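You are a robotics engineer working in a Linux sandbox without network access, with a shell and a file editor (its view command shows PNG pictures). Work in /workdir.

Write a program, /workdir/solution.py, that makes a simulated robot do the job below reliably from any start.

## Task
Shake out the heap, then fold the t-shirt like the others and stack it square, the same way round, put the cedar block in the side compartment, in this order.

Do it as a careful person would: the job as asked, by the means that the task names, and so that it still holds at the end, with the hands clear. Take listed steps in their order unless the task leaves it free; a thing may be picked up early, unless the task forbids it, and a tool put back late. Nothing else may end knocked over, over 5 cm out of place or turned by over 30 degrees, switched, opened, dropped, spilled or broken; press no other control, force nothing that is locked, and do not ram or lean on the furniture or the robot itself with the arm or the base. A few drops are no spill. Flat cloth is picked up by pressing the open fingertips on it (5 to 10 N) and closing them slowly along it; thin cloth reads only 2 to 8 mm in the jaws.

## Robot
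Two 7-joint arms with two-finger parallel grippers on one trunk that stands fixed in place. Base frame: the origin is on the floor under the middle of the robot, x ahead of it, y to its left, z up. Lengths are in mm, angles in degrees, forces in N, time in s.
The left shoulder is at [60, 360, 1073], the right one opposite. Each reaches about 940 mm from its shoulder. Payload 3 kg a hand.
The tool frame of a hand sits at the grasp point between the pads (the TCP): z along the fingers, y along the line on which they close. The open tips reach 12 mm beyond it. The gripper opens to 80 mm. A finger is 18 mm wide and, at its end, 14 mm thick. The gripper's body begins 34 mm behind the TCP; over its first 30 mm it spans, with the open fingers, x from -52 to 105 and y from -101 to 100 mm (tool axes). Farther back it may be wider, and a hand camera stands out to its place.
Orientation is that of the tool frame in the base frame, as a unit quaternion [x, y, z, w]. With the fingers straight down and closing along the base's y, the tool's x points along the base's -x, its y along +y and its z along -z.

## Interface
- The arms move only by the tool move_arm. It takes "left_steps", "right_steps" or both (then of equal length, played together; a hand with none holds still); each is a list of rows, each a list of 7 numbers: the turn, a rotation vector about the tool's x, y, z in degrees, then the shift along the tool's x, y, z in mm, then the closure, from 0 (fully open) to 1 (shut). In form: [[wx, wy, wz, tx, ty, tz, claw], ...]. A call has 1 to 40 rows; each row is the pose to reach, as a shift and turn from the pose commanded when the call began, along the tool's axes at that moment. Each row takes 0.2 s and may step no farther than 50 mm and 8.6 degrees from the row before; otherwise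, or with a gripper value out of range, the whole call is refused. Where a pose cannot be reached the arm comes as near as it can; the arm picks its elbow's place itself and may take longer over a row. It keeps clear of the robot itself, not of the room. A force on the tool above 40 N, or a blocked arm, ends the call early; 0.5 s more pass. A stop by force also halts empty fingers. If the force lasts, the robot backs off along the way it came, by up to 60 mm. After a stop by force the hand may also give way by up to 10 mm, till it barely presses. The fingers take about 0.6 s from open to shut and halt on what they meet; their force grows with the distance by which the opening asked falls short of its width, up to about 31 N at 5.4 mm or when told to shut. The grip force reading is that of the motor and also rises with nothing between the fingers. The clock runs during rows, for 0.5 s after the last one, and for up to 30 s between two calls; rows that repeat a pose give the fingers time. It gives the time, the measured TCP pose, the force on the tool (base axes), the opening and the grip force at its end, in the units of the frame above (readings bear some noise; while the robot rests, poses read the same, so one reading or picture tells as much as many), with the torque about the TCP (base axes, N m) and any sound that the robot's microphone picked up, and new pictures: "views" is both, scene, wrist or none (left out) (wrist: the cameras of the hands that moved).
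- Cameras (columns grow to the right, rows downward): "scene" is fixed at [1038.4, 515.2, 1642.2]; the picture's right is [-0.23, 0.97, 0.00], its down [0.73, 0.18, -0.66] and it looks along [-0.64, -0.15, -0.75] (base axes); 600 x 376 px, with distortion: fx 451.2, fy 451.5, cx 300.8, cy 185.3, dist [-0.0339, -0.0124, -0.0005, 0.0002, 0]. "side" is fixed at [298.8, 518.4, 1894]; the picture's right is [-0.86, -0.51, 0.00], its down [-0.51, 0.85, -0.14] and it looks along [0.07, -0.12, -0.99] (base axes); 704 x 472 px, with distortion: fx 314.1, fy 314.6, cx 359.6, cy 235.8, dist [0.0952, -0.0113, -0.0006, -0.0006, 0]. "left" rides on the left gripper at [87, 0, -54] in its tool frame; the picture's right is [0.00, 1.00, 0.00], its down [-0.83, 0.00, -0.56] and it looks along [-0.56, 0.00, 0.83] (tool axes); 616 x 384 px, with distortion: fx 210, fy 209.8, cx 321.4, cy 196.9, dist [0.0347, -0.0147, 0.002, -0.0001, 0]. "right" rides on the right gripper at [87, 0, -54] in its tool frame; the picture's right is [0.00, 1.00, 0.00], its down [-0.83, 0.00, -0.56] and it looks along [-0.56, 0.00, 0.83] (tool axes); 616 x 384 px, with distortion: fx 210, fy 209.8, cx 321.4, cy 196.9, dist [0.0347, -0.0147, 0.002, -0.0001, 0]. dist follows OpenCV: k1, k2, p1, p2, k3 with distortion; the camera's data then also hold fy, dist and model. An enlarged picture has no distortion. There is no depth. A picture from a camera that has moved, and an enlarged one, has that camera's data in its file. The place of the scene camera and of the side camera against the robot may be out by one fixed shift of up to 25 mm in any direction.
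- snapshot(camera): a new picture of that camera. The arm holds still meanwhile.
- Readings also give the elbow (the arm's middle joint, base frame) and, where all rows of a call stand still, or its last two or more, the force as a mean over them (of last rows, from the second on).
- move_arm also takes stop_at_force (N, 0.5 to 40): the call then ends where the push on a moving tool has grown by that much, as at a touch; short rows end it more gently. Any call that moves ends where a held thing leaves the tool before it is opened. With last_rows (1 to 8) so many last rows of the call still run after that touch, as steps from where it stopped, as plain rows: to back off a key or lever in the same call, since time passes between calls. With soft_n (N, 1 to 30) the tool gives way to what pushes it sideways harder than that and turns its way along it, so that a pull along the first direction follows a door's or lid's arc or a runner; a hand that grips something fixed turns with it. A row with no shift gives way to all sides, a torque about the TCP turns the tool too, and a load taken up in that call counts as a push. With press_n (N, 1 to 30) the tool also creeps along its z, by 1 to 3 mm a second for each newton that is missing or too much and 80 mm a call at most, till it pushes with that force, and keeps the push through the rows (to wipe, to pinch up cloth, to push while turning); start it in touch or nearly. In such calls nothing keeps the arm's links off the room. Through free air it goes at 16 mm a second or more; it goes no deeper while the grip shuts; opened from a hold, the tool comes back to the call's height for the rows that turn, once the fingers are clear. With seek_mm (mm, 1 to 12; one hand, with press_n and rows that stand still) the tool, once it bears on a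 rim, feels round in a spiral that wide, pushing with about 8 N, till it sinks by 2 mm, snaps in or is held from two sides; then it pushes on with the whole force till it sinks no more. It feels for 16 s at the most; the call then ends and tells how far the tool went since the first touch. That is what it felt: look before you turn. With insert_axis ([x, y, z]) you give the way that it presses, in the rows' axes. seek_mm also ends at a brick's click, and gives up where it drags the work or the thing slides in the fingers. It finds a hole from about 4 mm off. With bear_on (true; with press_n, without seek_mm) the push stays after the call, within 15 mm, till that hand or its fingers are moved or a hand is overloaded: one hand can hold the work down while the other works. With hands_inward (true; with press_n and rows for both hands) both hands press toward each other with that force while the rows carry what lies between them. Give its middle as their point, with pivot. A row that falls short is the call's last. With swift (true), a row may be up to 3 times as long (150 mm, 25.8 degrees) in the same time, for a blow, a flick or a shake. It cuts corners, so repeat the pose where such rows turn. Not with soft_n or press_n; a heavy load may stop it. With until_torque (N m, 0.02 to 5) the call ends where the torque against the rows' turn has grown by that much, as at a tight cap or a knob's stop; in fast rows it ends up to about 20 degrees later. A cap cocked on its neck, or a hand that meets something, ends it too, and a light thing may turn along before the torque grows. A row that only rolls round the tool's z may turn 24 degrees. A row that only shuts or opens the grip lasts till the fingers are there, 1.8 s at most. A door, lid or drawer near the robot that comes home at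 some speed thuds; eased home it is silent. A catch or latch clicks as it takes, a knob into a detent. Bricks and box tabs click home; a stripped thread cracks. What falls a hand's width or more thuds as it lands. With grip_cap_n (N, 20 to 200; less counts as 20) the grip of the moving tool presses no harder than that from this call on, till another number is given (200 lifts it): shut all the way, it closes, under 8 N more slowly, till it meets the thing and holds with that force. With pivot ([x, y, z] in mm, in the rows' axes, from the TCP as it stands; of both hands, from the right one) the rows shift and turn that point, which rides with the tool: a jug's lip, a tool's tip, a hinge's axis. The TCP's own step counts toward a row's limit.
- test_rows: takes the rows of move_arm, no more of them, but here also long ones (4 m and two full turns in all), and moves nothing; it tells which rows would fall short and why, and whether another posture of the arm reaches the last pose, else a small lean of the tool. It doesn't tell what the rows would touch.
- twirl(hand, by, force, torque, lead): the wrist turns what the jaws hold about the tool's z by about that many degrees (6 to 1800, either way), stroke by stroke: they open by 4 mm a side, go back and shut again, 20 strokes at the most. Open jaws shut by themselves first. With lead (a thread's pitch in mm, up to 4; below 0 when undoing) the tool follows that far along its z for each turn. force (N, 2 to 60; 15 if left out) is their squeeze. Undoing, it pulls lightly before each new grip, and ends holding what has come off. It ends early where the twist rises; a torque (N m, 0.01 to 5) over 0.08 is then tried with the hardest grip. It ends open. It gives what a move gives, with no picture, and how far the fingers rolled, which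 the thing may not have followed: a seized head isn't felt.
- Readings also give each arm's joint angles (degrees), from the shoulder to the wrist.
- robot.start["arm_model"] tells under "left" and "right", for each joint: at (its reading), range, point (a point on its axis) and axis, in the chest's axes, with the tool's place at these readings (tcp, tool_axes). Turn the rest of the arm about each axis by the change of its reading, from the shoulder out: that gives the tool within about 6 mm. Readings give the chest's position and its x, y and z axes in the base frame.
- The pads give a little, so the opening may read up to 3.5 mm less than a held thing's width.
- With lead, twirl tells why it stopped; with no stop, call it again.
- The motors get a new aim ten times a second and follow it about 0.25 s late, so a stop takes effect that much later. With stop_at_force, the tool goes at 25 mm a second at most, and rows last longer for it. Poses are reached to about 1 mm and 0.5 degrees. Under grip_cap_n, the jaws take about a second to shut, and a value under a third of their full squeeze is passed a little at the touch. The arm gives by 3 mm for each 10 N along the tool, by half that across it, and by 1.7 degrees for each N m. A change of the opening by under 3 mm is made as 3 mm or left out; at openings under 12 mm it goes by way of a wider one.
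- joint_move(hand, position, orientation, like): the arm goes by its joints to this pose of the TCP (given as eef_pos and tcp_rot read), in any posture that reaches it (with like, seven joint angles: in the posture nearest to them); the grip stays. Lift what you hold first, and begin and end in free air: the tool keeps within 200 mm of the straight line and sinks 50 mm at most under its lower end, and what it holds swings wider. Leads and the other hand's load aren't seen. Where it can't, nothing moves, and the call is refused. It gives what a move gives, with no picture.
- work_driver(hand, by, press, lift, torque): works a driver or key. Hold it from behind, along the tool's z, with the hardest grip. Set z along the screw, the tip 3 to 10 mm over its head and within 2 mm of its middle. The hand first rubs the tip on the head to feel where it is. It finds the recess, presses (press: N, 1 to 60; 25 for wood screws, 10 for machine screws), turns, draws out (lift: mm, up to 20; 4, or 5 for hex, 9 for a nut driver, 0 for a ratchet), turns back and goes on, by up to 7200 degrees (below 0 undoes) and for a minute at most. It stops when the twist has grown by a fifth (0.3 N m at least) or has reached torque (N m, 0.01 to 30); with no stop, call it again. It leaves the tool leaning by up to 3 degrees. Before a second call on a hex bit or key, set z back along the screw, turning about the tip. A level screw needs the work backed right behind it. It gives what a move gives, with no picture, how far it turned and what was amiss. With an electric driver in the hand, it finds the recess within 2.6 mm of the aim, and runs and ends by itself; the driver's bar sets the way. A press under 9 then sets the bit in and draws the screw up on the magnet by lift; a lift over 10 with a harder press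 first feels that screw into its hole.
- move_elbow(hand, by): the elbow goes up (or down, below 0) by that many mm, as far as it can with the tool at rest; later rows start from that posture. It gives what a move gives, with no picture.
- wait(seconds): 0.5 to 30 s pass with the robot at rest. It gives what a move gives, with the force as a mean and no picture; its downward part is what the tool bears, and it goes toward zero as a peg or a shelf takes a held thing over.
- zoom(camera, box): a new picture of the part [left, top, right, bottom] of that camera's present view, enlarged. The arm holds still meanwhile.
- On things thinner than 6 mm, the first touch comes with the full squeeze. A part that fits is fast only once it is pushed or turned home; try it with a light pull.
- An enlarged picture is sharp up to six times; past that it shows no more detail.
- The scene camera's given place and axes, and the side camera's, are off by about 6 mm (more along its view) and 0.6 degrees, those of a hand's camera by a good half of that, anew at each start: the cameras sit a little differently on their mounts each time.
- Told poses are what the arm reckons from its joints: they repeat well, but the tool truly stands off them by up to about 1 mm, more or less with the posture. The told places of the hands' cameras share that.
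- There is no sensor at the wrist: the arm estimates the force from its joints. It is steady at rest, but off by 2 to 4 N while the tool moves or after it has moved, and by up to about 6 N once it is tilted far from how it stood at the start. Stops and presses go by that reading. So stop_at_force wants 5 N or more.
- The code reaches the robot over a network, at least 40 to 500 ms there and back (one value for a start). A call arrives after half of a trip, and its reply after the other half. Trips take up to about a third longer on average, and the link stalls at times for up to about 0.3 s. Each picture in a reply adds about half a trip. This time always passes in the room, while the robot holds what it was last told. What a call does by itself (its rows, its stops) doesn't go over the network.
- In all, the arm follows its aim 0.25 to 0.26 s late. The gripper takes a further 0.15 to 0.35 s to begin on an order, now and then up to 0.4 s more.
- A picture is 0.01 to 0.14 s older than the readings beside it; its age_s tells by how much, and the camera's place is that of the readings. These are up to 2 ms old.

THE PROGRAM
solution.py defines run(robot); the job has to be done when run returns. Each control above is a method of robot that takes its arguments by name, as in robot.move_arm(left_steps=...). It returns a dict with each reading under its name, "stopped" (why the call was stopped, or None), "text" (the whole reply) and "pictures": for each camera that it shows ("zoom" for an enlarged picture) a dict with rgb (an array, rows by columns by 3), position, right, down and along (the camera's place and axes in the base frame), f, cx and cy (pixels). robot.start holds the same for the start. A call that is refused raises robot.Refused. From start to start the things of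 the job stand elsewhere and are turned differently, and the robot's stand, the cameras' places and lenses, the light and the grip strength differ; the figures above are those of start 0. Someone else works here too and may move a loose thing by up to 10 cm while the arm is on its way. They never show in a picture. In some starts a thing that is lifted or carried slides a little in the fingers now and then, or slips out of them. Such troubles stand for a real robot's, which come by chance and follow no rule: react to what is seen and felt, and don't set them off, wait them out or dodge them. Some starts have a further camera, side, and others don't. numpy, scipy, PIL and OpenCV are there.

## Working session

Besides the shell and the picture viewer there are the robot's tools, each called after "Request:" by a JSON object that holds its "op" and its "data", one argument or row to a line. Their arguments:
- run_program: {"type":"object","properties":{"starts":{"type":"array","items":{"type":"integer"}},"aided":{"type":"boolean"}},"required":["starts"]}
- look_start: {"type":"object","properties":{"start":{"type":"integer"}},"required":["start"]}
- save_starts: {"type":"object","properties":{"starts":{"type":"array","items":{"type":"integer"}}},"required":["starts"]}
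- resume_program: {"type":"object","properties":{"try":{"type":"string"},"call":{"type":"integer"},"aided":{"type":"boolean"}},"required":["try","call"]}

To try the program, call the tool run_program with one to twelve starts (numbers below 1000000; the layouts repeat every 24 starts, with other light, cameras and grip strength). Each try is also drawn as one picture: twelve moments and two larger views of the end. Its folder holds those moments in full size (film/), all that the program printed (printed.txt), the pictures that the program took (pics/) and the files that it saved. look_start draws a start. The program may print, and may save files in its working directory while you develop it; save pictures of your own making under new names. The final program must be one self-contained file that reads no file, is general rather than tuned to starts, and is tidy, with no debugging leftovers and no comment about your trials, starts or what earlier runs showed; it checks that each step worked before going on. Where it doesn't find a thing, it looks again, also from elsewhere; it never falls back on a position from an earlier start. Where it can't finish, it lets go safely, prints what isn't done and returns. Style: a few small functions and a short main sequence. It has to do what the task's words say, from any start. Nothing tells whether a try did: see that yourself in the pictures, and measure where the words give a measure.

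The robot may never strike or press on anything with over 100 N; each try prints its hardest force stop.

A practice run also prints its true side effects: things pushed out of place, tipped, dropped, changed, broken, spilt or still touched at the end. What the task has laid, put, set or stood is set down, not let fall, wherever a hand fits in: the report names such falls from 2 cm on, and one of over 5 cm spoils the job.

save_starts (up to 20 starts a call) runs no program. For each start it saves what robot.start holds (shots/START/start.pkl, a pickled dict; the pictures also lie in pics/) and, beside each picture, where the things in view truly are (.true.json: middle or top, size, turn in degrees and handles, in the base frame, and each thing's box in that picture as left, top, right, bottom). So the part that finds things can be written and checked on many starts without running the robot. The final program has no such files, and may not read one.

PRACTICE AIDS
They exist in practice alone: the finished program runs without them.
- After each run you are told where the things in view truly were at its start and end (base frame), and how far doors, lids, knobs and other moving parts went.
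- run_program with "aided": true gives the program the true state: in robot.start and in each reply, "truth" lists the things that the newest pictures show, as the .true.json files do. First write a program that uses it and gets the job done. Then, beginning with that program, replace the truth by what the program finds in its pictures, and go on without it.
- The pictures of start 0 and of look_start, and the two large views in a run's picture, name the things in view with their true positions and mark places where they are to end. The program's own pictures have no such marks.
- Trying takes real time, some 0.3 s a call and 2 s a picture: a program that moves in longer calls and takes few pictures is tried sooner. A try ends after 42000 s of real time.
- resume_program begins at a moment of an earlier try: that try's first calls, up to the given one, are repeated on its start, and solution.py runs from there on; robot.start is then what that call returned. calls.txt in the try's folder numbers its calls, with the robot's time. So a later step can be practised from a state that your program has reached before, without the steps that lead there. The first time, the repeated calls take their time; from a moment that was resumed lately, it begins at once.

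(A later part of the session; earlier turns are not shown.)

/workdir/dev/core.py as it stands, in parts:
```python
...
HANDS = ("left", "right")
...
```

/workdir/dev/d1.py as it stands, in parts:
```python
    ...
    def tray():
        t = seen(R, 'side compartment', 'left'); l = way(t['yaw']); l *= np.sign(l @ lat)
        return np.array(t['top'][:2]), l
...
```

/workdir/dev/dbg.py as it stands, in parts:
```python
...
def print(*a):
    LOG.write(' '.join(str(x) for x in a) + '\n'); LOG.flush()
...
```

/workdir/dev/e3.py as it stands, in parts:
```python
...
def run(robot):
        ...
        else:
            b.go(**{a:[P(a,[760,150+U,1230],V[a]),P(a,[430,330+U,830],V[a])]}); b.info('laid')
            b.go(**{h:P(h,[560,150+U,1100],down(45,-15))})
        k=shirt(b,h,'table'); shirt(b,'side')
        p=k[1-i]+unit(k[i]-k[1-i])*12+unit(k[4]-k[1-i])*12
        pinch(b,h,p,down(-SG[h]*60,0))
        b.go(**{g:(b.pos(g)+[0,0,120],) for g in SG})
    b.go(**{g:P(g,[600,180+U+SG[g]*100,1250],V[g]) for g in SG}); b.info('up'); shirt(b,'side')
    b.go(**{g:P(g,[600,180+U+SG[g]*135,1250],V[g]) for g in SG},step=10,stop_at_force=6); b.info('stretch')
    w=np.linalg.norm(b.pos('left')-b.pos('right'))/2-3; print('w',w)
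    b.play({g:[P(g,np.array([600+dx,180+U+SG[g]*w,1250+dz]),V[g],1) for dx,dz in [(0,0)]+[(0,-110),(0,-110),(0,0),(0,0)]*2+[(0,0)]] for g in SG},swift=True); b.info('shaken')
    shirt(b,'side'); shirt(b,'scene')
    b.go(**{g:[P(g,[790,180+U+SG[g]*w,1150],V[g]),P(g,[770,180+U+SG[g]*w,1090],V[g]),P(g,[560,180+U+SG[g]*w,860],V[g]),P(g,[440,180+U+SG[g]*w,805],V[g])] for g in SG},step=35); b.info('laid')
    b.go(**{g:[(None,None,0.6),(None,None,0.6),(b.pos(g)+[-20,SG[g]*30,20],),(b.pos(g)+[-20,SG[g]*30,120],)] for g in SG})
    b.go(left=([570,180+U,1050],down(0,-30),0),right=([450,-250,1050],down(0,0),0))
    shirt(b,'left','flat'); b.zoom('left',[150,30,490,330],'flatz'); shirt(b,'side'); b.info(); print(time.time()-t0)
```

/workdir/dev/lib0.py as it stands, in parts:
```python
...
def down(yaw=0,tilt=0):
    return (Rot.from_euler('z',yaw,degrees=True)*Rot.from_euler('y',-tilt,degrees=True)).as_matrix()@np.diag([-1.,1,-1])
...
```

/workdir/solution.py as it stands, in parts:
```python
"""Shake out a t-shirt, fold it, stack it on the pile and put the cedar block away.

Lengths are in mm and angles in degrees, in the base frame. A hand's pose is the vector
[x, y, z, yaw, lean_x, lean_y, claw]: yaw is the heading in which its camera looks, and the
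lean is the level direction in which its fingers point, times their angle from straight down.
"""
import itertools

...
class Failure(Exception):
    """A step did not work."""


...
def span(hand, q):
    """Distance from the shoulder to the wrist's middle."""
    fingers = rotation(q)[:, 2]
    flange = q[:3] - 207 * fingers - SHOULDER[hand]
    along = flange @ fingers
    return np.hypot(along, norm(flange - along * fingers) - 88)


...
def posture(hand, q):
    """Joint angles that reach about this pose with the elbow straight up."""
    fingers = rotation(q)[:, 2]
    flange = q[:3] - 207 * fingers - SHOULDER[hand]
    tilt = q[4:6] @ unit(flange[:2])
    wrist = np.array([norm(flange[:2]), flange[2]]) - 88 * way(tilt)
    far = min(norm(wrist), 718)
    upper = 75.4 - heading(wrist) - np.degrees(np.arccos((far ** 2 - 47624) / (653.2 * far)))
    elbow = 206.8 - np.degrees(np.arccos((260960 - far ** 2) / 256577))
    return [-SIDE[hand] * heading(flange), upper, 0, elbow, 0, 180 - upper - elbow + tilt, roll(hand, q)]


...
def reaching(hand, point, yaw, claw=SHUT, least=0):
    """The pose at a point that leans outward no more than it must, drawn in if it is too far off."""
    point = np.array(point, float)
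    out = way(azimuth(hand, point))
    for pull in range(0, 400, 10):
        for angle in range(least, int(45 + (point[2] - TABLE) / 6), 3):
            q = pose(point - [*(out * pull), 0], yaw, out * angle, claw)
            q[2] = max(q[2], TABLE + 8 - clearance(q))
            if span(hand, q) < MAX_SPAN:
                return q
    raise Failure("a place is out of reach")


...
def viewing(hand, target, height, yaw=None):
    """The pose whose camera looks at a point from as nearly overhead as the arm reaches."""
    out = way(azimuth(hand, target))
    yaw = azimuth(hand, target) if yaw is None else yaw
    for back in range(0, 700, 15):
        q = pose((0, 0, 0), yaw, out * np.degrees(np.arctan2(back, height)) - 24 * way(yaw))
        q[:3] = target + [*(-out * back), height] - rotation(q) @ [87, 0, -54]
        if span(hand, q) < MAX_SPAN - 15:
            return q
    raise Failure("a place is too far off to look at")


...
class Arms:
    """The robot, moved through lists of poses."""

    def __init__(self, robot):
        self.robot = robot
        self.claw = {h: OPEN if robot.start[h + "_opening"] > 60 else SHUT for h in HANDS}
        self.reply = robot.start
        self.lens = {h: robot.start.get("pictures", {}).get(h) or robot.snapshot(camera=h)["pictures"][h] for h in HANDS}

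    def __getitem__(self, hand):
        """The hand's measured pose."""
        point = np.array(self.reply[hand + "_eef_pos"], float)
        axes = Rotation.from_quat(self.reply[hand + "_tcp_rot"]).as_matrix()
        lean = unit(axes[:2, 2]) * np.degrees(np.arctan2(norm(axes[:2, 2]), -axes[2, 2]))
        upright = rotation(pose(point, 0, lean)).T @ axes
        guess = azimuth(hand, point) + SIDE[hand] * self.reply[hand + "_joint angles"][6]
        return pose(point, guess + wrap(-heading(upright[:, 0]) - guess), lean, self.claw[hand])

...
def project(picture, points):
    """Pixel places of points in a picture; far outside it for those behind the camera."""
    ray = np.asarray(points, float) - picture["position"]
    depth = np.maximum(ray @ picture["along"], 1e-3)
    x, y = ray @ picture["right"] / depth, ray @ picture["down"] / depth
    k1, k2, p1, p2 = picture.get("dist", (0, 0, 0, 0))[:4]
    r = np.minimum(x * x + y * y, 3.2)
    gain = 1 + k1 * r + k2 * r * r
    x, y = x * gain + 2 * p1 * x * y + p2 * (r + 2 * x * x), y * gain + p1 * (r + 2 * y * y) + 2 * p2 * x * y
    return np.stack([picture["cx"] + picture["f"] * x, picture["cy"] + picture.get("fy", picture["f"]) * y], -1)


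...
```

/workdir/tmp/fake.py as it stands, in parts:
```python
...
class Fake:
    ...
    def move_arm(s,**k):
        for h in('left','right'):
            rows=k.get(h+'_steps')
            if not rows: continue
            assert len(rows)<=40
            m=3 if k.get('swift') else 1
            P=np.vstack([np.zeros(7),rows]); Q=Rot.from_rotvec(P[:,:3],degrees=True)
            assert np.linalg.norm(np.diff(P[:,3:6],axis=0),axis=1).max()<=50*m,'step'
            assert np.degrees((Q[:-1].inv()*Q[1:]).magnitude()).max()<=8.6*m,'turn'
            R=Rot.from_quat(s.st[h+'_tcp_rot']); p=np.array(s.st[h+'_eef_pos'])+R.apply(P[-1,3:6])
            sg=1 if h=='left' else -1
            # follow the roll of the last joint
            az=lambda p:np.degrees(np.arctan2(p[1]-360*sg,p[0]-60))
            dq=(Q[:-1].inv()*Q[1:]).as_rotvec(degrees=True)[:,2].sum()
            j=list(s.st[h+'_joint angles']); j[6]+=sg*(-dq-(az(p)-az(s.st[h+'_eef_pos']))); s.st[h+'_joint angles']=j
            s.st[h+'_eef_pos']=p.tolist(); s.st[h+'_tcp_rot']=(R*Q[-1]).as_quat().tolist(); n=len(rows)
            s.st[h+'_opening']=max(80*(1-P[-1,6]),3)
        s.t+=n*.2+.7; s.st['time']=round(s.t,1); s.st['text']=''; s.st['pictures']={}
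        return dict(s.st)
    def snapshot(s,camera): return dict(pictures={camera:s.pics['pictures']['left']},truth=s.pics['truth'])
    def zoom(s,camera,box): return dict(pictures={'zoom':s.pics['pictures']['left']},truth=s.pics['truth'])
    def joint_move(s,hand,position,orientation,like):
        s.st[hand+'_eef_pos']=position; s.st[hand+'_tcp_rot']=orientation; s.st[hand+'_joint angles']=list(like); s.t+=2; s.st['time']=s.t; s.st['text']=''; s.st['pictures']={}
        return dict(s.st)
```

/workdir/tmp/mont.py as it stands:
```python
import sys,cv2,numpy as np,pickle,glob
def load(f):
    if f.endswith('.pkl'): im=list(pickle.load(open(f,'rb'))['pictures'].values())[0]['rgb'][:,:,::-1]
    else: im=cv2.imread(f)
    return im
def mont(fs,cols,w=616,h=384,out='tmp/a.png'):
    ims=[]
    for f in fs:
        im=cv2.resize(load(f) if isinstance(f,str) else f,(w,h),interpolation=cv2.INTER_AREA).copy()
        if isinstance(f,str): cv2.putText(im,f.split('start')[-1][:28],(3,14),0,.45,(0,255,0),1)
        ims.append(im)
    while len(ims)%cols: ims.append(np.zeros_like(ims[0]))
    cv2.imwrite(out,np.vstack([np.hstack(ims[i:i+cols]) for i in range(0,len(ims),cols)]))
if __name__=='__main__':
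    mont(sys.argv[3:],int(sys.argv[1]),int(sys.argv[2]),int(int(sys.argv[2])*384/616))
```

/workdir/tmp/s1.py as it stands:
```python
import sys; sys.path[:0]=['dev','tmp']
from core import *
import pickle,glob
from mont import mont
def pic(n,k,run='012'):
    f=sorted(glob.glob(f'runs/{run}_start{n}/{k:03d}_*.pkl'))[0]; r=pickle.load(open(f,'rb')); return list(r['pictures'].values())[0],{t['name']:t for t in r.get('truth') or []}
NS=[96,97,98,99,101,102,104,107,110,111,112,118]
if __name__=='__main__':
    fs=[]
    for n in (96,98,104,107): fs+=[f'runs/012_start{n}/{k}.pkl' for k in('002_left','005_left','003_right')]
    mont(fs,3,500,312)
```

View /workdir/tmp/a.png

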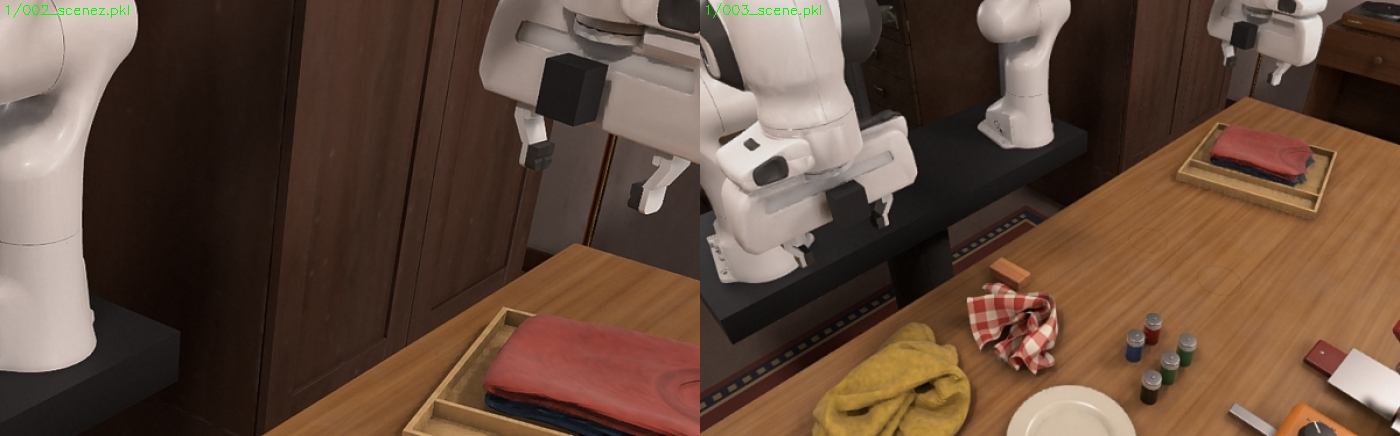

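```bash
cd /workdir; head -12 runs/013_start1/log.txt | cut -c1-250; python - <<'E'
import pickle
r=pickle.load(open('/workdir/runs/013_start1/003_scene.pkl','rb')); p=r['pictures']['scene']; print({k:v for k,v in p.items() if k!='rgb'})
s=pickle.load(open('/workdir/shots/1/start.pkl','rb')); print(s['left_eef_pos'],s['right_eef_pos'])
E
head -8 runs/013_start1/calls.txt | cut -c1-300
```

```text
  #1 t=4.0 (13) joint_move L[ 650  331 1100] F[-1  1  1] o80.0 j[   2    6    0  106    0   68 -100] 
  #2 zoom scene [[535.0, -369.0, 781.0], [564.0, -429.0, 781.0], [584.0, -467.0, 785.0], [492.0, -299.0, 781.0]] [544.0, -492.0, 781.0] 0.24 853.0
  #3 snapshot scene [[535.0, -369.0, 781.0], [564.0, -429.0, 781.0], [584.0, -467.0, 785.0], [492.0, -299.0, 781.0]] [544.0, -492.0, 781.0] 0.24 853.0
  #4 t=6.0 (20) joint_move L[560 270 910] F[0 2 1] o80.0 j[  7   8   3 135  -1  37 -79] 
  #5 t=8.5 (27) joint_move R[560 -80 910] F[0 1 0] o80.0 j[ 18  16  10 126  11  35 -72] 
  #6 t=9.5 (30) 2 L[560 199 910] F[0 2 0] o0.0 j[ 12  10   6 132  -2  37 -70] R[560 -80 910] F[0 0 1] o0.0 j[ 18  16  10 126  11  34 -71] 
  #7 t=13.6 (40) 12 L[560 110 910] F[0 1 1] o0.0 j[-17  20  44 125 -21  42 -49] R[560  10 910] F[0 0 0] o0.0 j[ 25  22  11 116   7  37 -61] 
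GAP (560, 60) 0 10 100 bow: [230.9, -264.1, 1333.8] left joints allow a turn about the tool's z of: [180.0, 0.0] right joints allow a turn about the tool's z of: [0.0, -190.0] chest position: [-0.1, -0.0, 1073.1] chest axes: [[1.0, 0.0, 0.0001], [0.0
  #8 t=14.8 (45) 3 L[561 201 910] F[-1  1  1] o0.0 j[-34  15  50 133  -6  35 -71] R[560 -81 910] F[0 1 0] o0.0 j[ 19  16  10 125   8  36 -69] 
  #9 t=17.9 (55) 12 L[560 110 910] F[-1  2  2] o0.0 j[-22  20  47 128 -12  36 -57] R[560  11 910] F[0 0 0] o0.0 j[ 25  23  11 114   4  39 -58] 
GAP (560, 60) 8 8 100 : [232.1, -261.8, 1333.1] left joints allow a turn about the tool's z of: [180.0, -30.0] right joints allow a turn about the tool's z of: [70.0, -190.0] chest position: [-0.0, -0.0, 1073.1] chest axes: [[1.0, -0.0001, 0.0], [0.0
  #10 t=19.1 (57) 3 L[560 200 910] F[0 2 1] o0.0 j[-30  14  47 133  -9  36 -67] R[559 -81 911] F[0 1 1] o0.0 j[  9  15  18 128  26  31 -85] 
{'position': array([1024. , -553.2, 1438.5]), 'right': array([0.7208, 0.6931, 0.    ]), 'down': array([ 0.4104, -0.4268, -0.8059]), 'along': array([-0.5586,  0.5809, -0.5921]), 'f': 458.1, 'cx': 300.8, 'cy': 185.3, 'fy': 458.5, 'dist': array([-0.0339, -0.0124, -0.0005,  0.0002,  0.    ]), 'model': 'radial', 'age_s': 0.032}
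[482.2, 53.5, 1041.4] [512.6, -374.1, 1056.2]
1 4.0 s joint_move
2 4.1 s zoom
3 4.3 s snapshot
4 6.0 s joint_move
5 8.5 s joint_move
6 9.5 s move_arm
7 13.6 s move_arm
8 14.8 s move_arm
```

```bash
cd /workdir; python - <<'E'
import sys; sys.path[:0]=['dev','tmp']
from s1 import *
ims=[]
for n in (11,12,22):
    s=pickle.load(open(f'shots/{n}/start.pkl','rb')); print(n,s['left_eef_pos'],s['right_eef_pos'],{k:np.round(p['position']) for k,p in s['pictures'].items() if k in('scene','side')})
    for c in ('scene','side'):
        if c in s['pictures']: ims.append(np.ascontiguousarray(s['pictures'][c]['rgb'][...,::-1]))
P=np.array([pickle.load(open(f'shots/{n}/start.pkl','rb'))[h+'_eef_pos'] for n in range(24) for h in HANDS]).reshape(-1,2,3); print(P.min(0),P.max(0))
mont(ims[:6],3,500,330)
E
```

```text
11 [405.3, -65.3, 1084.8] [432.5, -511.0, 1050.9] {'scene': array([1113., -740., 1597.]), 'side': array([ 870., -157., 1909.])}
12 [549.1, -13.3, 1114.9] [379.3, -463.1, 1100.8] {'scene': array([1023., -931., 1441.]), 'side': array([ 862., -330., 1902.])}
22 [615.4, 11.6, 1112.1] [453.3, -405.9, 1074.5] {'scene': array([1121., -722., 1500.]), 'side': array([ 959.,  114., 1861.])}
[[ 350.7  -65.3 1041.4]
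 [ 379.3 -511.  1034.6]] [[ 653.9  515.7 1143.8]
 [ 621.5   58.7 1140.9]]
```

View /workdir/tmp/a.png

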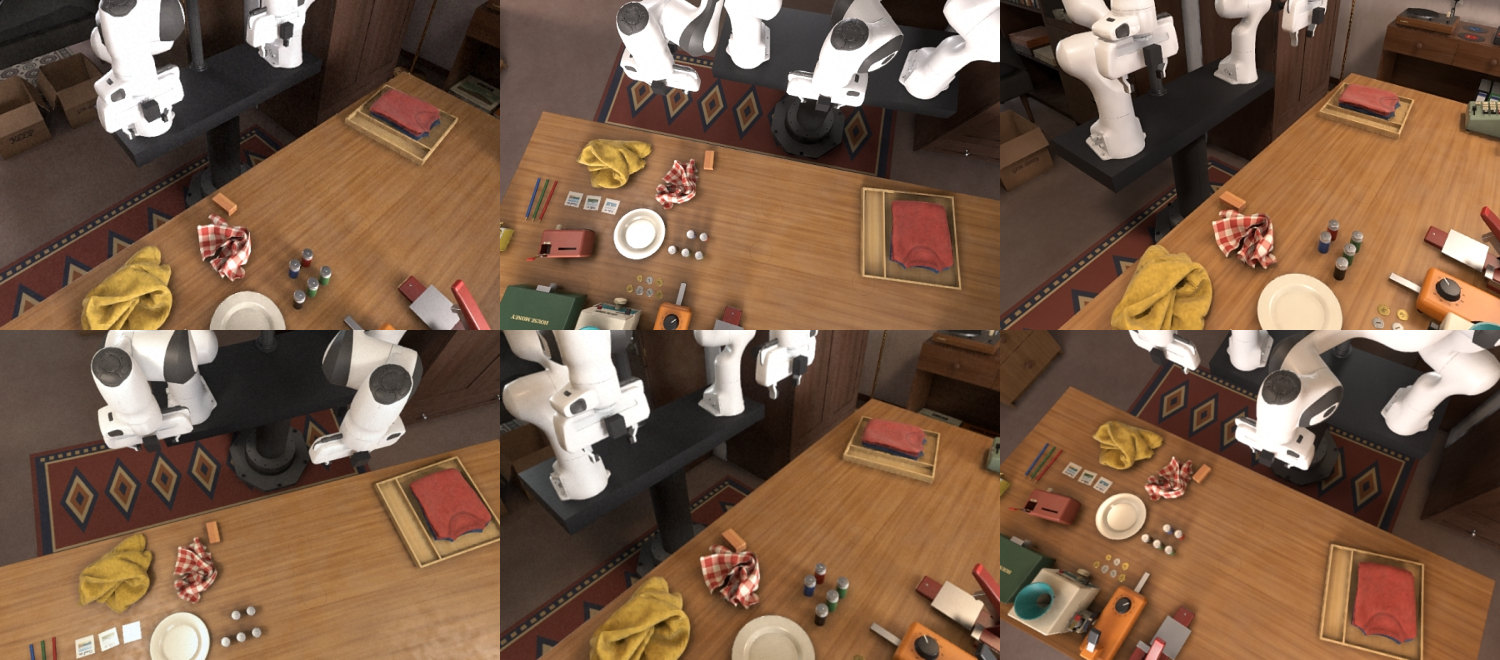

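```bash
cd /workdir; cp dev/core.py dev/core_old.py; cat > dev/core.py <<'E'
"""Shake out a t-shirt, fold it, stack it on the pile and put the cedar block away.

Lengths are in mm and angles in degrees, in the base frame; heights count from the table top.
A hand's pose is the vector [x, y, z, yaw, lean_x, lean_y, claw]: yaw is the heading in which its
camera looks, and the lean is the level direction in which its fingers point, times their angle
from straight down. A site is [x, y, heading]; a spot is (ahead, leftward) from a site.
"""
import cv2
import numpy as np
from scipy import ndimage
from scipy.spatial.transform import Rotation

TABLE = 780.0
TRAY_HEIGHT, TRAY_FLOOR, TRAY_WALL, COMPARTMENT = 22, 5, 146, 113
PILE_HEIGHT = 46
BLOCK = (70, 34, 22)

HANDS = ("left", "right")
SIDE = {"left": 1, "right": -1}
OTHER = {"left": "right", "right": "left"}
SHOULDER = {h: np.array([60.0, 360.0 * SIDE[h], 1073.0]) for h in HANDS}
MAX_SPAN = 700.0
CAMERA = np.array([87, 0, -54])
HAND_CORNERS = np.array([[x, y, z] for x, w, z in ((-32, 101, -34), (32, 101, -34), (105, 30, -38), (-52, 25, -34))
                         for y in (-w, w)], float)
OPEN, PINCH, LOOSE, SHUT = 0.0, 0.5, 0.7, 1.0


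class Failure(Exception):
    """A step did not work."""


# ---------------------------------------------------------------- geometry

def norm(v):
    return np.linalg.norm(v, axis=-1)


def unit(v):
    return np.asarray(v, float) / np.maximum(norm(v), 1e-9)[..., None]


def way(angle):
    return np.stack([np.cos(np.radians(angle)), np.sin(np.radians(angle))], -1)


def heading(v):
    return np.degrees(np.arctan2(v[1], v[0]))


def wrap(angle, period=360):
    return (angle + period / 2) % period - period / 2


def above(xy, height):
    return np.array([xy[0], xy[1], TABLE + height])


def places(site, spots):
    """Where a list of spots lies, for one site or for many."""
    spots, angle = np.asarray(spots, float), site[..., 2:]
    return site[..., None, :2] + spots[:, :1] * way(angle) + spots[:, 1:] * way(angle + 90)


def place(site, ahead, aside=0):
    return places(site, [(ahead, aside)])[..., 0, :]


def spots_of(site, points):
    """(ahead, leftward) of a list of points, from one site or from many."""
    offset = points - site[..., None, :2]
    return [(offset * way(site[..., 2:] + turn)).sum(-1) for turn in (0, 90)]


def grid(ahead, aside):
    return [(a, b) for a in np.linspace(*ahead, 8) for b in np.linspace(*aside, 6)]


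def outside(site, ahead, aside, points):
    """How far points lie outside a rectangle of spots."""
    a, b = spots_of(site, points)
    return np.max([min(ahead) - a, a - max(ahead), min(aside) - b, b - max(aside)], 0)


# ---------------------------------------------------------------- poses

def pose(point, yaw, lean=(0, 0), claw=OPEN):
    return np.array([*point, yaw, *lean, claw], float)


def shifted(q, by=(0, 0, 0), claw=None):
    return pose(q[:3] + by, q[3], q[4:6], q[6] if claw is None else claw)


def rotation(q):
    lean = cv2.Rodrigues(np.radians([q[5], -q[4], 0.0]))[0]
    (c, s) = way(q[3])
    return lean @ np.array([[-c, -s, 0], [-s, c, 0], [0, 0, -1]])


def radius(hand, point):
    return norm(np.asarray(point)[..., :2] - SHOULDER[hand][:2])


def azimuth(hand, point):
    return heading(point[:2] - SHOULDER[hand][:2])


def span(hand, q):
    """Distance from the shoulder to the wrist's middle."""
    fingers = rotation(q)[:, 2]
    flange = q[:3] - 207 * fingers - SHOULDER[hand]
    along = flange @ fingers
    return np.hypot(along, norm(flange - along * fingers) - 88)


def feasible_yaw(hand, point, yaw):
    """The nearest yaw that the last joint allows."""
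    out = azimuth(hand, point)
    return out + SIDE[hand] * np.clip(SIDE[hand] * (yaw - out), -180, 90)


def posture(hand, q):
    """Joint angles that reach about this pose with the elbow straight up."""
    fingers = rotation(q)[:, 2]
    flange = q[:3] - 207 * fingers - SHOULDER[hand]
    tilt = q[4:6] @ unit(flange[:2])
    wrist = np.array([norm(flange[:2]), flange[2]]) - 88 * way(tilt)
    far = np.clip(norm(wrist), 200, 718)
    upper = 75.4 - heading(wrist) - np.degrees(np.arccos((far ** 2 - 47624) / (653.2 * far)))
    elbow = 206.8 - np.degrees(np.arccos((260960 - far ** 2) / 256577))
    return [-SIDE[hand] * heading(flange), upper, 0, elbow, 0, 180 - upper - elbow + tilt,
            SIDE[hand] * (q[3] - azimuth(hand, q))]


def reaching(hand, point, yaw, floor=0):
    """The holding pose at a point that leans outward no more than it must, drawn in if it is too far off."""
    out = way(azimuth(hand, point))
    for pull in range(0, 400, 5):
        for angle in range(3, int(45 + (point[2] - TABLE) / 6), 3):
            q = pose(point - [*(out * pull), 0], feasible_yaw(hand, point, yaw), out * angle, SHUT)
            q[2] = max(q[2], TABLE + floor + 8 - (HAND_CORNERS @ rotation(q)[2]).min())
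            if span(hand, q) < MAX_SPAN:
                return q
    raise Failure("a place is out of reach")


def gripping(hand, point, closing, yaw_wish, twist=90):
    """The pose whose fingertips come down level at a point and close along a heading, give or take a twist."""
    options = []
    for off in range(-twist, twist + 1, 10):
        for yaw in wrap(closing + 90, 180) + off + np.arange(-360, 361, 180):
            for tilt in range(-36, 25, 3) if abs(feasible_yaw(hand, point, yaw) - yaw) < 10 else ():
                q = pose(point, yaw, way(yaw) * tilt, PINCH)
                if span(hand, q) < MAX_SPAN:
                    options.append((2 * abs(off) + abs(tilt) + 0.4 * abs(yaw - yaw_wish), q))
    if not options:
        raise Failure("a place to grip is out of reach")
    return min(options, key=lambda option: option[0])[1]


def viewing(hand, target, height, yaw=None):
    """The pose whose camera looks at a point from as nearly overhead as the arm reaches."""
    out = way(azimuth(hand, target))
    yaw = azimuth(hand, target) if yaw is None else feasible_yaw(hand, target, yaw)
    for back in range(int(min(radius(hand, target) - 400, 0)), 900, 15):
        q = pose((0, 0, 0), yaw, out * np.degrees(np.arctan2(back, height)) - 21 * way(yaw))
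        q[:3] = target + [*(-out * back), height] - rotation(q) @ CAMERA
        if span(hand, q) < MAX_SPAN - 15:
            return q
    raise Failure("a place is too far off to look at")


# ---------------------------------------------------------------- motion

class Arms:
    """The robot, moved through lists of poses."""

    def __init__(self, robot):
        self.robot, self.reply = robot, robot.start
        self.claw = {h: OPEN if robot.start[h + "_opening"] > 12 else SHUT for h in HANDS}
        self.lens = {h: robot.snapshot(camera=h)["pictures"][h] for h in HANDS}

    def __getitem__(self, hand):
        """The hand's measured pose."""
        point = np.array(self.reply[hand + "_eef_pos"], float)
        axes = Rotation.from_quat(self.reply[hand + "_tcp_rot"]).as_matrix()
        lean = unit(axes[:2, 2]) * np.degrees(np.arctan2(norm(axes[:2, 2]), -axes[2, 2]))
        upright = rotation(pose(point, 0, lean)).T @ axes
        guess = azimuth(hand, point) + SIDE[hand] * self.reply[hand + "_joint angles"][6]
        return pose(point, guess + wrap(-heading(upright[:, 0]) - guess), lean, self.claw[hand])

    def opening(self, hand):
        return self.reply[hand + "_opening"]

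    def holds(self, hand):
        return self.claw[hand] == SHUT and self.opening(hand) > 0.9

    def grip(self, hands, claw):
        """Open or shut the fingers and move nothing else."""
        self.reply = self.robot.move_arm(**{h + "_steps": [[0, 0, 0, 0, 0, 0, claw]] for h in hands})
        self.claw.update(dict.fromkeys(hands, claw))

    def play(self, paths, **options):
        """Run equally long lists of up to 40 poses, one a row. Returns why they were stopped, if so."""
        steps = {}
        for hand, path in paths.items():
            now = self[hand]
            axes = rotation(now)
            steps[hand + "_steps"] = [[*Rotation.from_matrix(axes.T @ rotation(q)).as_rotvec(degrees=True).tolist(),
                                       *((q[:3] - now[:3]) @ axes).tolist(), float(q[6])] for q in path]
        self.reply = self.robot.move_arm(**steps, **options)
        self.claw.update({hand: path[-1][6] for hand, path in paths.items()})
        return self.reply["stopped"]

    def move(self, goals, step=45.0, **options):
        """Take each hand through its list of poses, all in step. Returns True if a touch ended the move."""
        hands = list(goals)
        stops = np.stack([goals[h] for h in hands], 1)
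        if step > 48:
            options["swift"] = True
        for _ in range(4):
            rows, legs = [np.array([self[h] for h in hands])], []
            for leg, stop in enumerate(stops):
                change = stop - rows[-1]
                size = np.maximum(norm(change[:, :3]), 5.7 * (abs(change[:, 3]) + norm(change[:, 4:6])) * min(step / 30, 1))
                part = np.linspace(rows[-1], stop, int(size.max() / step) + 2)[1:]
                part[:, :, 6] = stop[:, 6]
                rows += list(part)
                legs += [leg] * len(part)
            rows = np.array(rows[1:41])
            stopped = self.play(dict(zip(hands, rows.swapaxes(0, 1))), **options)
            if stopped and "stop_at_force" in options:
                return True
            if stopped:
                raise Failure(stopped)
            miss = norm(np.concatenate([rows, stops[-1:]])[:, :, :4] - [self[h][:4] for h in hands]).max(1)
            if miss[-1] < 10 and len(legs) <= 40:
                return False
            stops = stops[legs[np.argmin(miss[:-1])]:]
        raise Failure("an arm could not get where it was to go")

    def go(self, hand, q):
        """Take an empty hand to a pose in free air, by the joints if it has to turn far or its elbow has sunk."""
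        joints = self.reply[hand + "_joint angles"]
        if abs(q[3] - self[hand][3]) > 70 or abs(joints[2] * np.sin(np.radians(joints[1]))) > 12:
            try:
                self.reply = self.robot.joint_move(
                    hand=hand, position=q[:3].tolist(), like=[float(a) for a in posture(hand, q)],
                    orientation=Rotation.from_matrix(rotation(q)).as_quat().tolist())
                if norm(self[hand][:3] - q[:3]) < 10 and self.claw[hand] == q[6]:
                    return
            except self.robot.Refused:
                pass
        self.move({hand: [q]}, step=90)

    def let_go(self, hands):
        """Open the fingers a little, and fully once they are clear."""
        self.grip(hands, LOOSE)
        self.move({h: [shifted(self[h], (0, 0, 60)), shifted(self[h], (0, 0, 125), OPEN)] for h in hands})

    def photo(self, hand, centre=None, size=0):
        """A picture from a hand's camera, enlarged round a circle if one is given."""
        if centre is None:
            return self.robot.snapshot(camera=hand)["pictures"][hand]
        q = self[hand]
        axes = rotation(q)
        camera = dict(self.lens[hand], position=q[:3] + axes @ CAMERA,
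                      right=axes[:, 1], down=axes @ [-0.83, 0, -0.56], along=axes @ [-0.56, 0, 0.83])
        pixels = project(camera, [centre + [*(way(a) * size), 0] for a in range(0, 360, 30)])
        frame = np.array(camera["rgb"].shape[1::-1])
        half = frame * np.clip((np.ptp(pixels, axis=0) / frame).max(), 0.17, 1) / 2
        middle = np.clip((pixels.min(0) + pixels.max(0)) / 2, half, frame - half)
        box = np.round([*(middle - half), *(middle + half)]).astype(int).tolist()
        return self.robot.zoom(camera=hand, box=box)["pictures"]["zoom"]
E
cat > dev/see.py <<'E'


# ---------------------------------------------------------------- seeing

def project(picture, points):
    """Pixel places of points in a picture; far outside it for those behind the camera."""
    ray = np.asarray(points, float) - picture["position"]
    depth = np.maximum(ray @ picture["along"], 1e-3)
    x, y = ray @ picture["right"] / depth, ray @ picture["down"] / depth
    k1, k2, p1, p2 = picture.get("dist", (0, 0, 0, 0))[:4]
    r = np.minimum(x * x + y * y, 3.2)
    gain = 1 + k1 * r + k2 * r * r
    x, y = x * gain + 2 * p1 * x * y + p2 * (r + 2 * x * x), y * gain + p1 * (r + 2 * y * y) + 2 * p2 * x * y
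    return np.stack([picture["cx"] + picture["f"] * x, picture["cy"] + picture.get("fy", picture["f"]) * y], -1)


class Plan:
    """A picture seen square from above, on a level plane: columns run along x, rows along y."""

    def __init__(self, picture, centre, half_size, cell=2.0):
        counts = np.int32(np.ones(2) * half_size / cell)
        self.cell = cell
        self.xy = centre[:2] + cell * np.stack(np.meshgrid(*(np.arange(-n, n + 1) for n in counts)), -1)
        pixels = project(picture, np.dstack([self.xy, np.full(self.xy.shape[:2], centre[2])])).astype(np.float32)
        self.seen = ((pixels > 1) & (pixels < np.array(picture["rgb"].shape[1::-1]) - 2)).all(-1)
        self.rgb = np.float32(cv2.remap(picture["rgb"], pixels, None, cv2.INTER_LINEAR, borderMode=cv2.BORDER_REPLICATE))
        red, green, blue = np.moveaxis(cv2.GaussianBlur(self.rgb, (0, 0), 0.8) + 6, -1, 0)
        self.tint = np.log(green * green / (red * blue))
        self.yellow = self.seen & (self.tint > 0.28) & (red >= green) & (red > 40)
        self.red = self.seen & (self.tint < -0.25) & (red > 1.45 * green)
        self.wood = (self.seen & (abs(self.tint - 0.04) < 0.22) & (red > 55) & (green > 1.02 * blue)
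                     & (red > 1.08 * green) & (red < 2 * green))

    def shade(self, scale):
        """Brightness against the surroundings within so many mm."""
        log = np.log(self.rgb.mean(-1) + 6)
        return np.clip(log - cv2.GaussianBlur(log, (0, 0), scale / self.cell), -0.2, 0.2) * self.seen

    def edges(self):
        """How sharply the colour changes, as a share of itself in a mm."""
        log = cv2.GaussianBlur(np.log(self.rgb + 12), (0, 0), 0.7)
        return np.hypot(*np.gradient(log, axis=(0, 1))).max(-1) / self.cell

    def value(self, image, points):
        cells = (points - self.xy[0, 0]) / self.cell
        return ndimage.map_coordinates(image, [cells[..., 1], cells[..., 0]], order=1, mode="nearest")

    def mean(self, image, pattern, reach, angle):
        """The mean of an image round each cell, weighed by pattern(ahead, leftward), which reaches so many mm."""
        cells = int(reach / self.cell)
        offsets = np.stack(np.meshgrid(*[np.arange(-cells, cells + 1) * self.cell] * 2), -1)
        weights = np.float32(pattern(offsets @ way(angle), offsets @ way(angle + 90)))
        return cv2.filter2D(np.float32(image), -1, weights / np.abs(weights).sum(), borderType=cv2.BORDER_CONSTANT)

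    def match(self, score, angles, allowed):
        """The highest of the images score(angle) on the allowed cells, and its site."""
        best = (-np.inf, np.zeros(3))
        for angle in angles:
            scores = np.where(allowed, score(angle), -np.inf)
            at = np.unravel_index(np.argmax(scores), scores.shape)
            if scores[at] > best[0]:
                best = (scores[at], np.array([*self.xy[at], angle]))
        return best


def largest(mask, trim=1):
    """The largest patch of a mask, without specks."""
    labels, _ = ndimage.label(ndimage.binary_opening(mask, iterations=trim))
    return labels == 1 + np.argmax(np.bincount(labels.ravel(), minlength=2)[1:])


def distance_inside(mask, cell):
    return (ndimage.distance_transform_edt(mask) - ndimage.distance_transform_edt(~mask)) * cell


def oblong(points, angle):
    """The site, length and width of the smallest rectangle round points, lengthwise near a heading."""
    middle, size, turn = cv2.minAreaRect(np.float32(points))
    quarters = round((angle - turn) / 90)
    return np.array([*middle, turn + 90 * quarters]), size[quarters % 2], size[1 - quarters % 2]


def stripe(distance, width):
    """Weights for a stripe against its two sides."""
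    return (1 - (distance / width) ** 2) * np.exp(-(distance / width) ** 2 / 2)


def collar_pattern(ahead, aside):
    """The darker, ribbed band of the front neckline, about the middle of the neck."""
    slope = 104 * aside / 56 ** 2
    return -stripe((ahead + 50 - 52 * (aside / 56) ** 2) / np.hypot(1, slope), 7) * (ahead < -14)


def shirt_pattern(ahead, aside):
    """The body of a flat shirt, collar ahead, against its surroundings; the sleeves may lie anyhow."""
    top = 205 - 0.27 * abs(abs(aside) - 57)
    out = np.max([abs(aside) - 150, -200 - ahead, ahead - top], 0)
    sleeve = (abs(aside) > 150) & (ahead > 35) & (ahead < top)
    return np.where(out < 0, 1, np.where(sleeve, 0.1, -1.5 * (out < 45)))


def tray_pattern(ahead, aside):
    """The tray's bright rim and the wall of its side compartment, which lies ahead."""
    return (stripe(np.maximum(abs(ahead), abs(aside)) - TRAY_WALL, 4)
            + stripe(ahead - 2 * COMPARTMENT + TRAY_WALL, 4) * (abs(aside) < 135))


def find_cloth(picture, centre, size):
    """The points where the shirt lies round a place."""
    plan = Plan(picture, centre, size)
    points = plan.xy[ndimage.binary_fill_holes(largest(plan.yellow, 2))]
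    if len(points) < 500:
        raise Failure("the shirt is not where it was")
    return points


def find_collar(picture, near, angles, colour="yellow"):
    """How plainly a front neckline shows near a point, and its site."""
    plan = Plan(picture, near, 130, 1.5)
    image = plan.shade(15) * ndimage.binary_erosion(ndimage.binary_closing(getattr(plan, colour), iterations=3), iterations=4)
    return plan.match(lambda a: plan.mean(image, collar_pattern, 80, a), angles, norm(plan.xy - near[:2]) < 40)


def find_flat_shirt(picture, near):
    """How well a flat shirt fits what lies round a point, from -1 to 1, and its site."""
    plan = Plan(picture, near, 420, 5)
    image = np.where(largest(plan.yellow), 1, -1)
    return plan.match(lambda a: plan.mean(image, shirt_pattern, 320, a), range(0, 360, 2), norm(plan.xy - near[:2]) < 120)


def find_tray(picture, near, angles):
    """The tray's site, heading for its side compartment."""
    plan = Plan(picture, above(near, TRAY_HEIGHT), 340)
    image = plan.shade(12)
    for _ in range(2):
        score, site = plan.match(lambda a: plan.mean(image, tray_pattern, 230, a), angles, norm(plan.xy - near[:2]) < 150)
        angles = site[2] + np.arange(-2, 2.1, 0.5)
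    note("tray", round(score, 3), site)
    if score < 0.06:
        raise Failure("the tray is not where it was")
    return site


def find_pile(picture, tray):
    """The site of the pile's top shirt, heading for its collar."""
    plan = Plan(picture, above(tray, PILE_HEIGHT - 6), 240, 1.5)
    points = plan.xy[largest(plan.red, 3)]
    if len(points) < 9000:
        raise Failure("the pile is not on the tray")
    ends = [oblong(points, tray[2] + turn)[0] for turn in (90, -90)]
    return max(ends, key=lambda end: find_collar(picture, above(place(end, 92), PILE_HEIGHT - 6), [end[2]], "red")[0])


def find_block(plan, allowed, angles):
    """How much like the block the likest thing is, and its site: a reddish, wooden oblong with an edge all round."""
    edge, redness = np.minimum(plan.edges() * 25, 1), np.clip(-plan.tint, -0.2, 0.15)

    def score(angle):
        def mean(image, zone):
            return plan.mean(image, lambda a, b: zone(a, b, np.maximum(abs(a) - BLOCK[0] / 2, abs(b) - BLOCK[1] / 2)), 55, angle)
        sides = [mean(edge, lambda a, b, out: np.exp(-(out / 2.5) ** 2) * (norm(np.dstack([(a - x) / 30, (b - y) / 14])) < 1))
                 for x, y in ((45, 0), (-45, 0), (0, 17), (0, -17))]
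        return ((np.min(sides, 0) + np.mean(sides, 0)) / 2 - 2 * mean(edge + ~plan.wood, lambda a, b, out: out < -6)
                + 3 * (mean(redness, lambda a, b, out: out < -3) - mean(redness, lambda a, b, out: abs(out - 9) < 5)))
    return plan.match(score, angles, allowed & (ndimage.distance_transform_edt(plan.wood) * plan.cell > 9))
E
cat > tmp/s5.py <<'E'
import sys,pickle,glob,time; sys.path[:0]=['tmp']
from mont import mont
def note(*a): pass
exec(open('dev/core.py').read()+open('dev/see.py').read())
np.set_printoptions(precision=1,suppress=True,linewidth=200)
def pic(n,k,run='012'):
    f=sorted(glob.glob(f'runs/{run}_start{n}/{k:03d}_*.pkl'))[0]; r=pickle.load(open(f,'rb')); return list(r['pictures'].values())[0],{t['name']:t for t in r.get('truth') or []}
NS=[96,97,98,99,101,102,104,107,110,111,112,118]
if __name__=='__main__':
  for n in NS:
    out=[]
    for f in sorted(glob.glob(f'runs/012_start{n}/0[34]*z.pkl')):
        r=pickle.load(open(f,'rb')); p=r['pictures']['zoom']; b={t['name']:t for t in r['truth']}['cedar block']; c=np.array(b['centre'][:2])
        P=Plan(p,above(c+[10,-7],22),170,1.5); s,m=find_block(P,P.seen,range(0,180,4))
        s2,_=find_block(P,P.seen&(norm(P.xy-c)>45),range(0,180,6))
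        out.append(f'{s:.2f}/{s2:.2f} {m[:2]-c}{wrap(m[2]-b["yaw"]-90,180):.0f}')
    p,T=pic(n,9); c=np.array(T['linen tray']['centre'][:2]); t=find_tray(p,c+40,range(0,360,3)); q=find_pile(p,t)
    print(n,' | '.join(out),t[:2]-c,wrap(q[2]-t[2]))
  for run,k in(('008',5),('009',6),('009',15),('008',18),('010',14)):
    p,T=pic(49,k,run); t=T['yellow t-shirt']; t0=time.time(); s,site=find_flat_shirt(p,above(t['centre'],6))
    print(run,k,round(s,2),site,place(site,195),t['neck'],find_collar(p,above(t['neck'],8),range(-20,21,4)),[round(find_collar(p,above(np.array(t['neck'][:2])-(x,0),8),range(-20,21,4))[0],3) for x in(90,130)],time.time()-t0)
E
python tmp/s5.py
```

```text
96  [-4. -4.] 90.84019470214844
97  [-2. -6.] 91.42600154876709
98 0.41/0.25 [-2.  2.]0 | 0.41/-0.07 [-0.5  2. ]0 | 0.63/0.35 [-0.5  2. ]-5 [-2.  2.] 90.75808715820312
99 0.49/-0.11 [-2.  2.]1 | 0.42/-0.13 [-2.  2.]1 [-2. -2.] 90.84019470214844
101 0.56/0.01 [1.  0.5]-1 | 0.46/-0.08 [-0.5  0.5]-1 | 0.78/0.02 [1.  0.5]2 [2. 2.] 90.84207725524902
102 0.55/-0.03 [-0.5  2. ]4 | 0.54/-0.12 [-2.  2.]0 | 0.77/-0.02 [-3.5 -1. ]-1 [-2.  0.] 90.97245788574219
104 0.51/-0.01 [-3.5  5. ]0 | 0.42/-0.09 [-2.  5.]0 | 0.71/0.03 [-5.   0.5]-3 [-6.  0.] 91.89517372846603
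107 0.56/-0.05 [ 1. -1.]0 | 0.51/-0.07 [ 2.5 -1. ]0 | 0.75/0.29 [2.5 0.5]1 [-4.  0.] 91.59464359283447
110 0.57/0.00 [-0.5  0.5]2 | 0.61/-0.12 [-0.5  2. ]2 [-2.  2.] 91.35582494735718
111 0.51/0.12 [-0.5  2. ]1 | 0.52/-0.06 [-0.5  2. ]1 | 0.73/0.19 [-2. -1.]0 [ 0. -2.] 91.4393081665039
112 0.59/0.19 [-2.   3.5]1 | 0.56/-0.10 [-2.   3.5]1 | 0.75/0.12 [-0.5  0.5]-4 [0. 2.] 91.66156768798828
118 0.54/0.22 [-6.5  3.5]3 | 0.52/-0.11 [-6.5  3.5]3 [-6. -4.] 91.68920516967773
008 5 0.82 [596. 162.   4.] [790.5 175.6] [805.0, 186.0, 782.0] (np.float32(0.046623956), array([791.5, 174. ,   8. ])) [np.float32(0.013), np.float32(0.013)] 0.5481858253479004
009 6 0.85 [601. 172.   2.] [795.9 178.8] [805.0, 195.0, 782.0] (np.float32(0.045857575), array([791.5, 183. ,   8. ])) [np.float32(0.013), np.float32(0.013)] 0.6232883930206299
009 15 0.56 [618. 167. 354.] [811.9 146.6] [826.0, 160.0, 782.0] (np.float32(0.026901683), array([824.5, 136. ,   4. ])) [np.float32(0.025), np.float32(0.021)] 0.8202047348022461
008 18 0.46 [628. 140. 342.] [813.5  79.7] [828.0, 178.0, 782.0] (np.float32(0.03436028), array([850.5, 164.5,  20. ])) [np.float32(0.035), np.float32(0.028)] 0.7977759838104248
010 14 0.33 [526. 146.   0.] [721. 146.] [720.0, 161.0, 782.0] (np.float32(0.031915687), array([706.5, 152. ,   4. ])) [np.float32(0.021), np.float32(0.019)] 0.9008064270019531
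```

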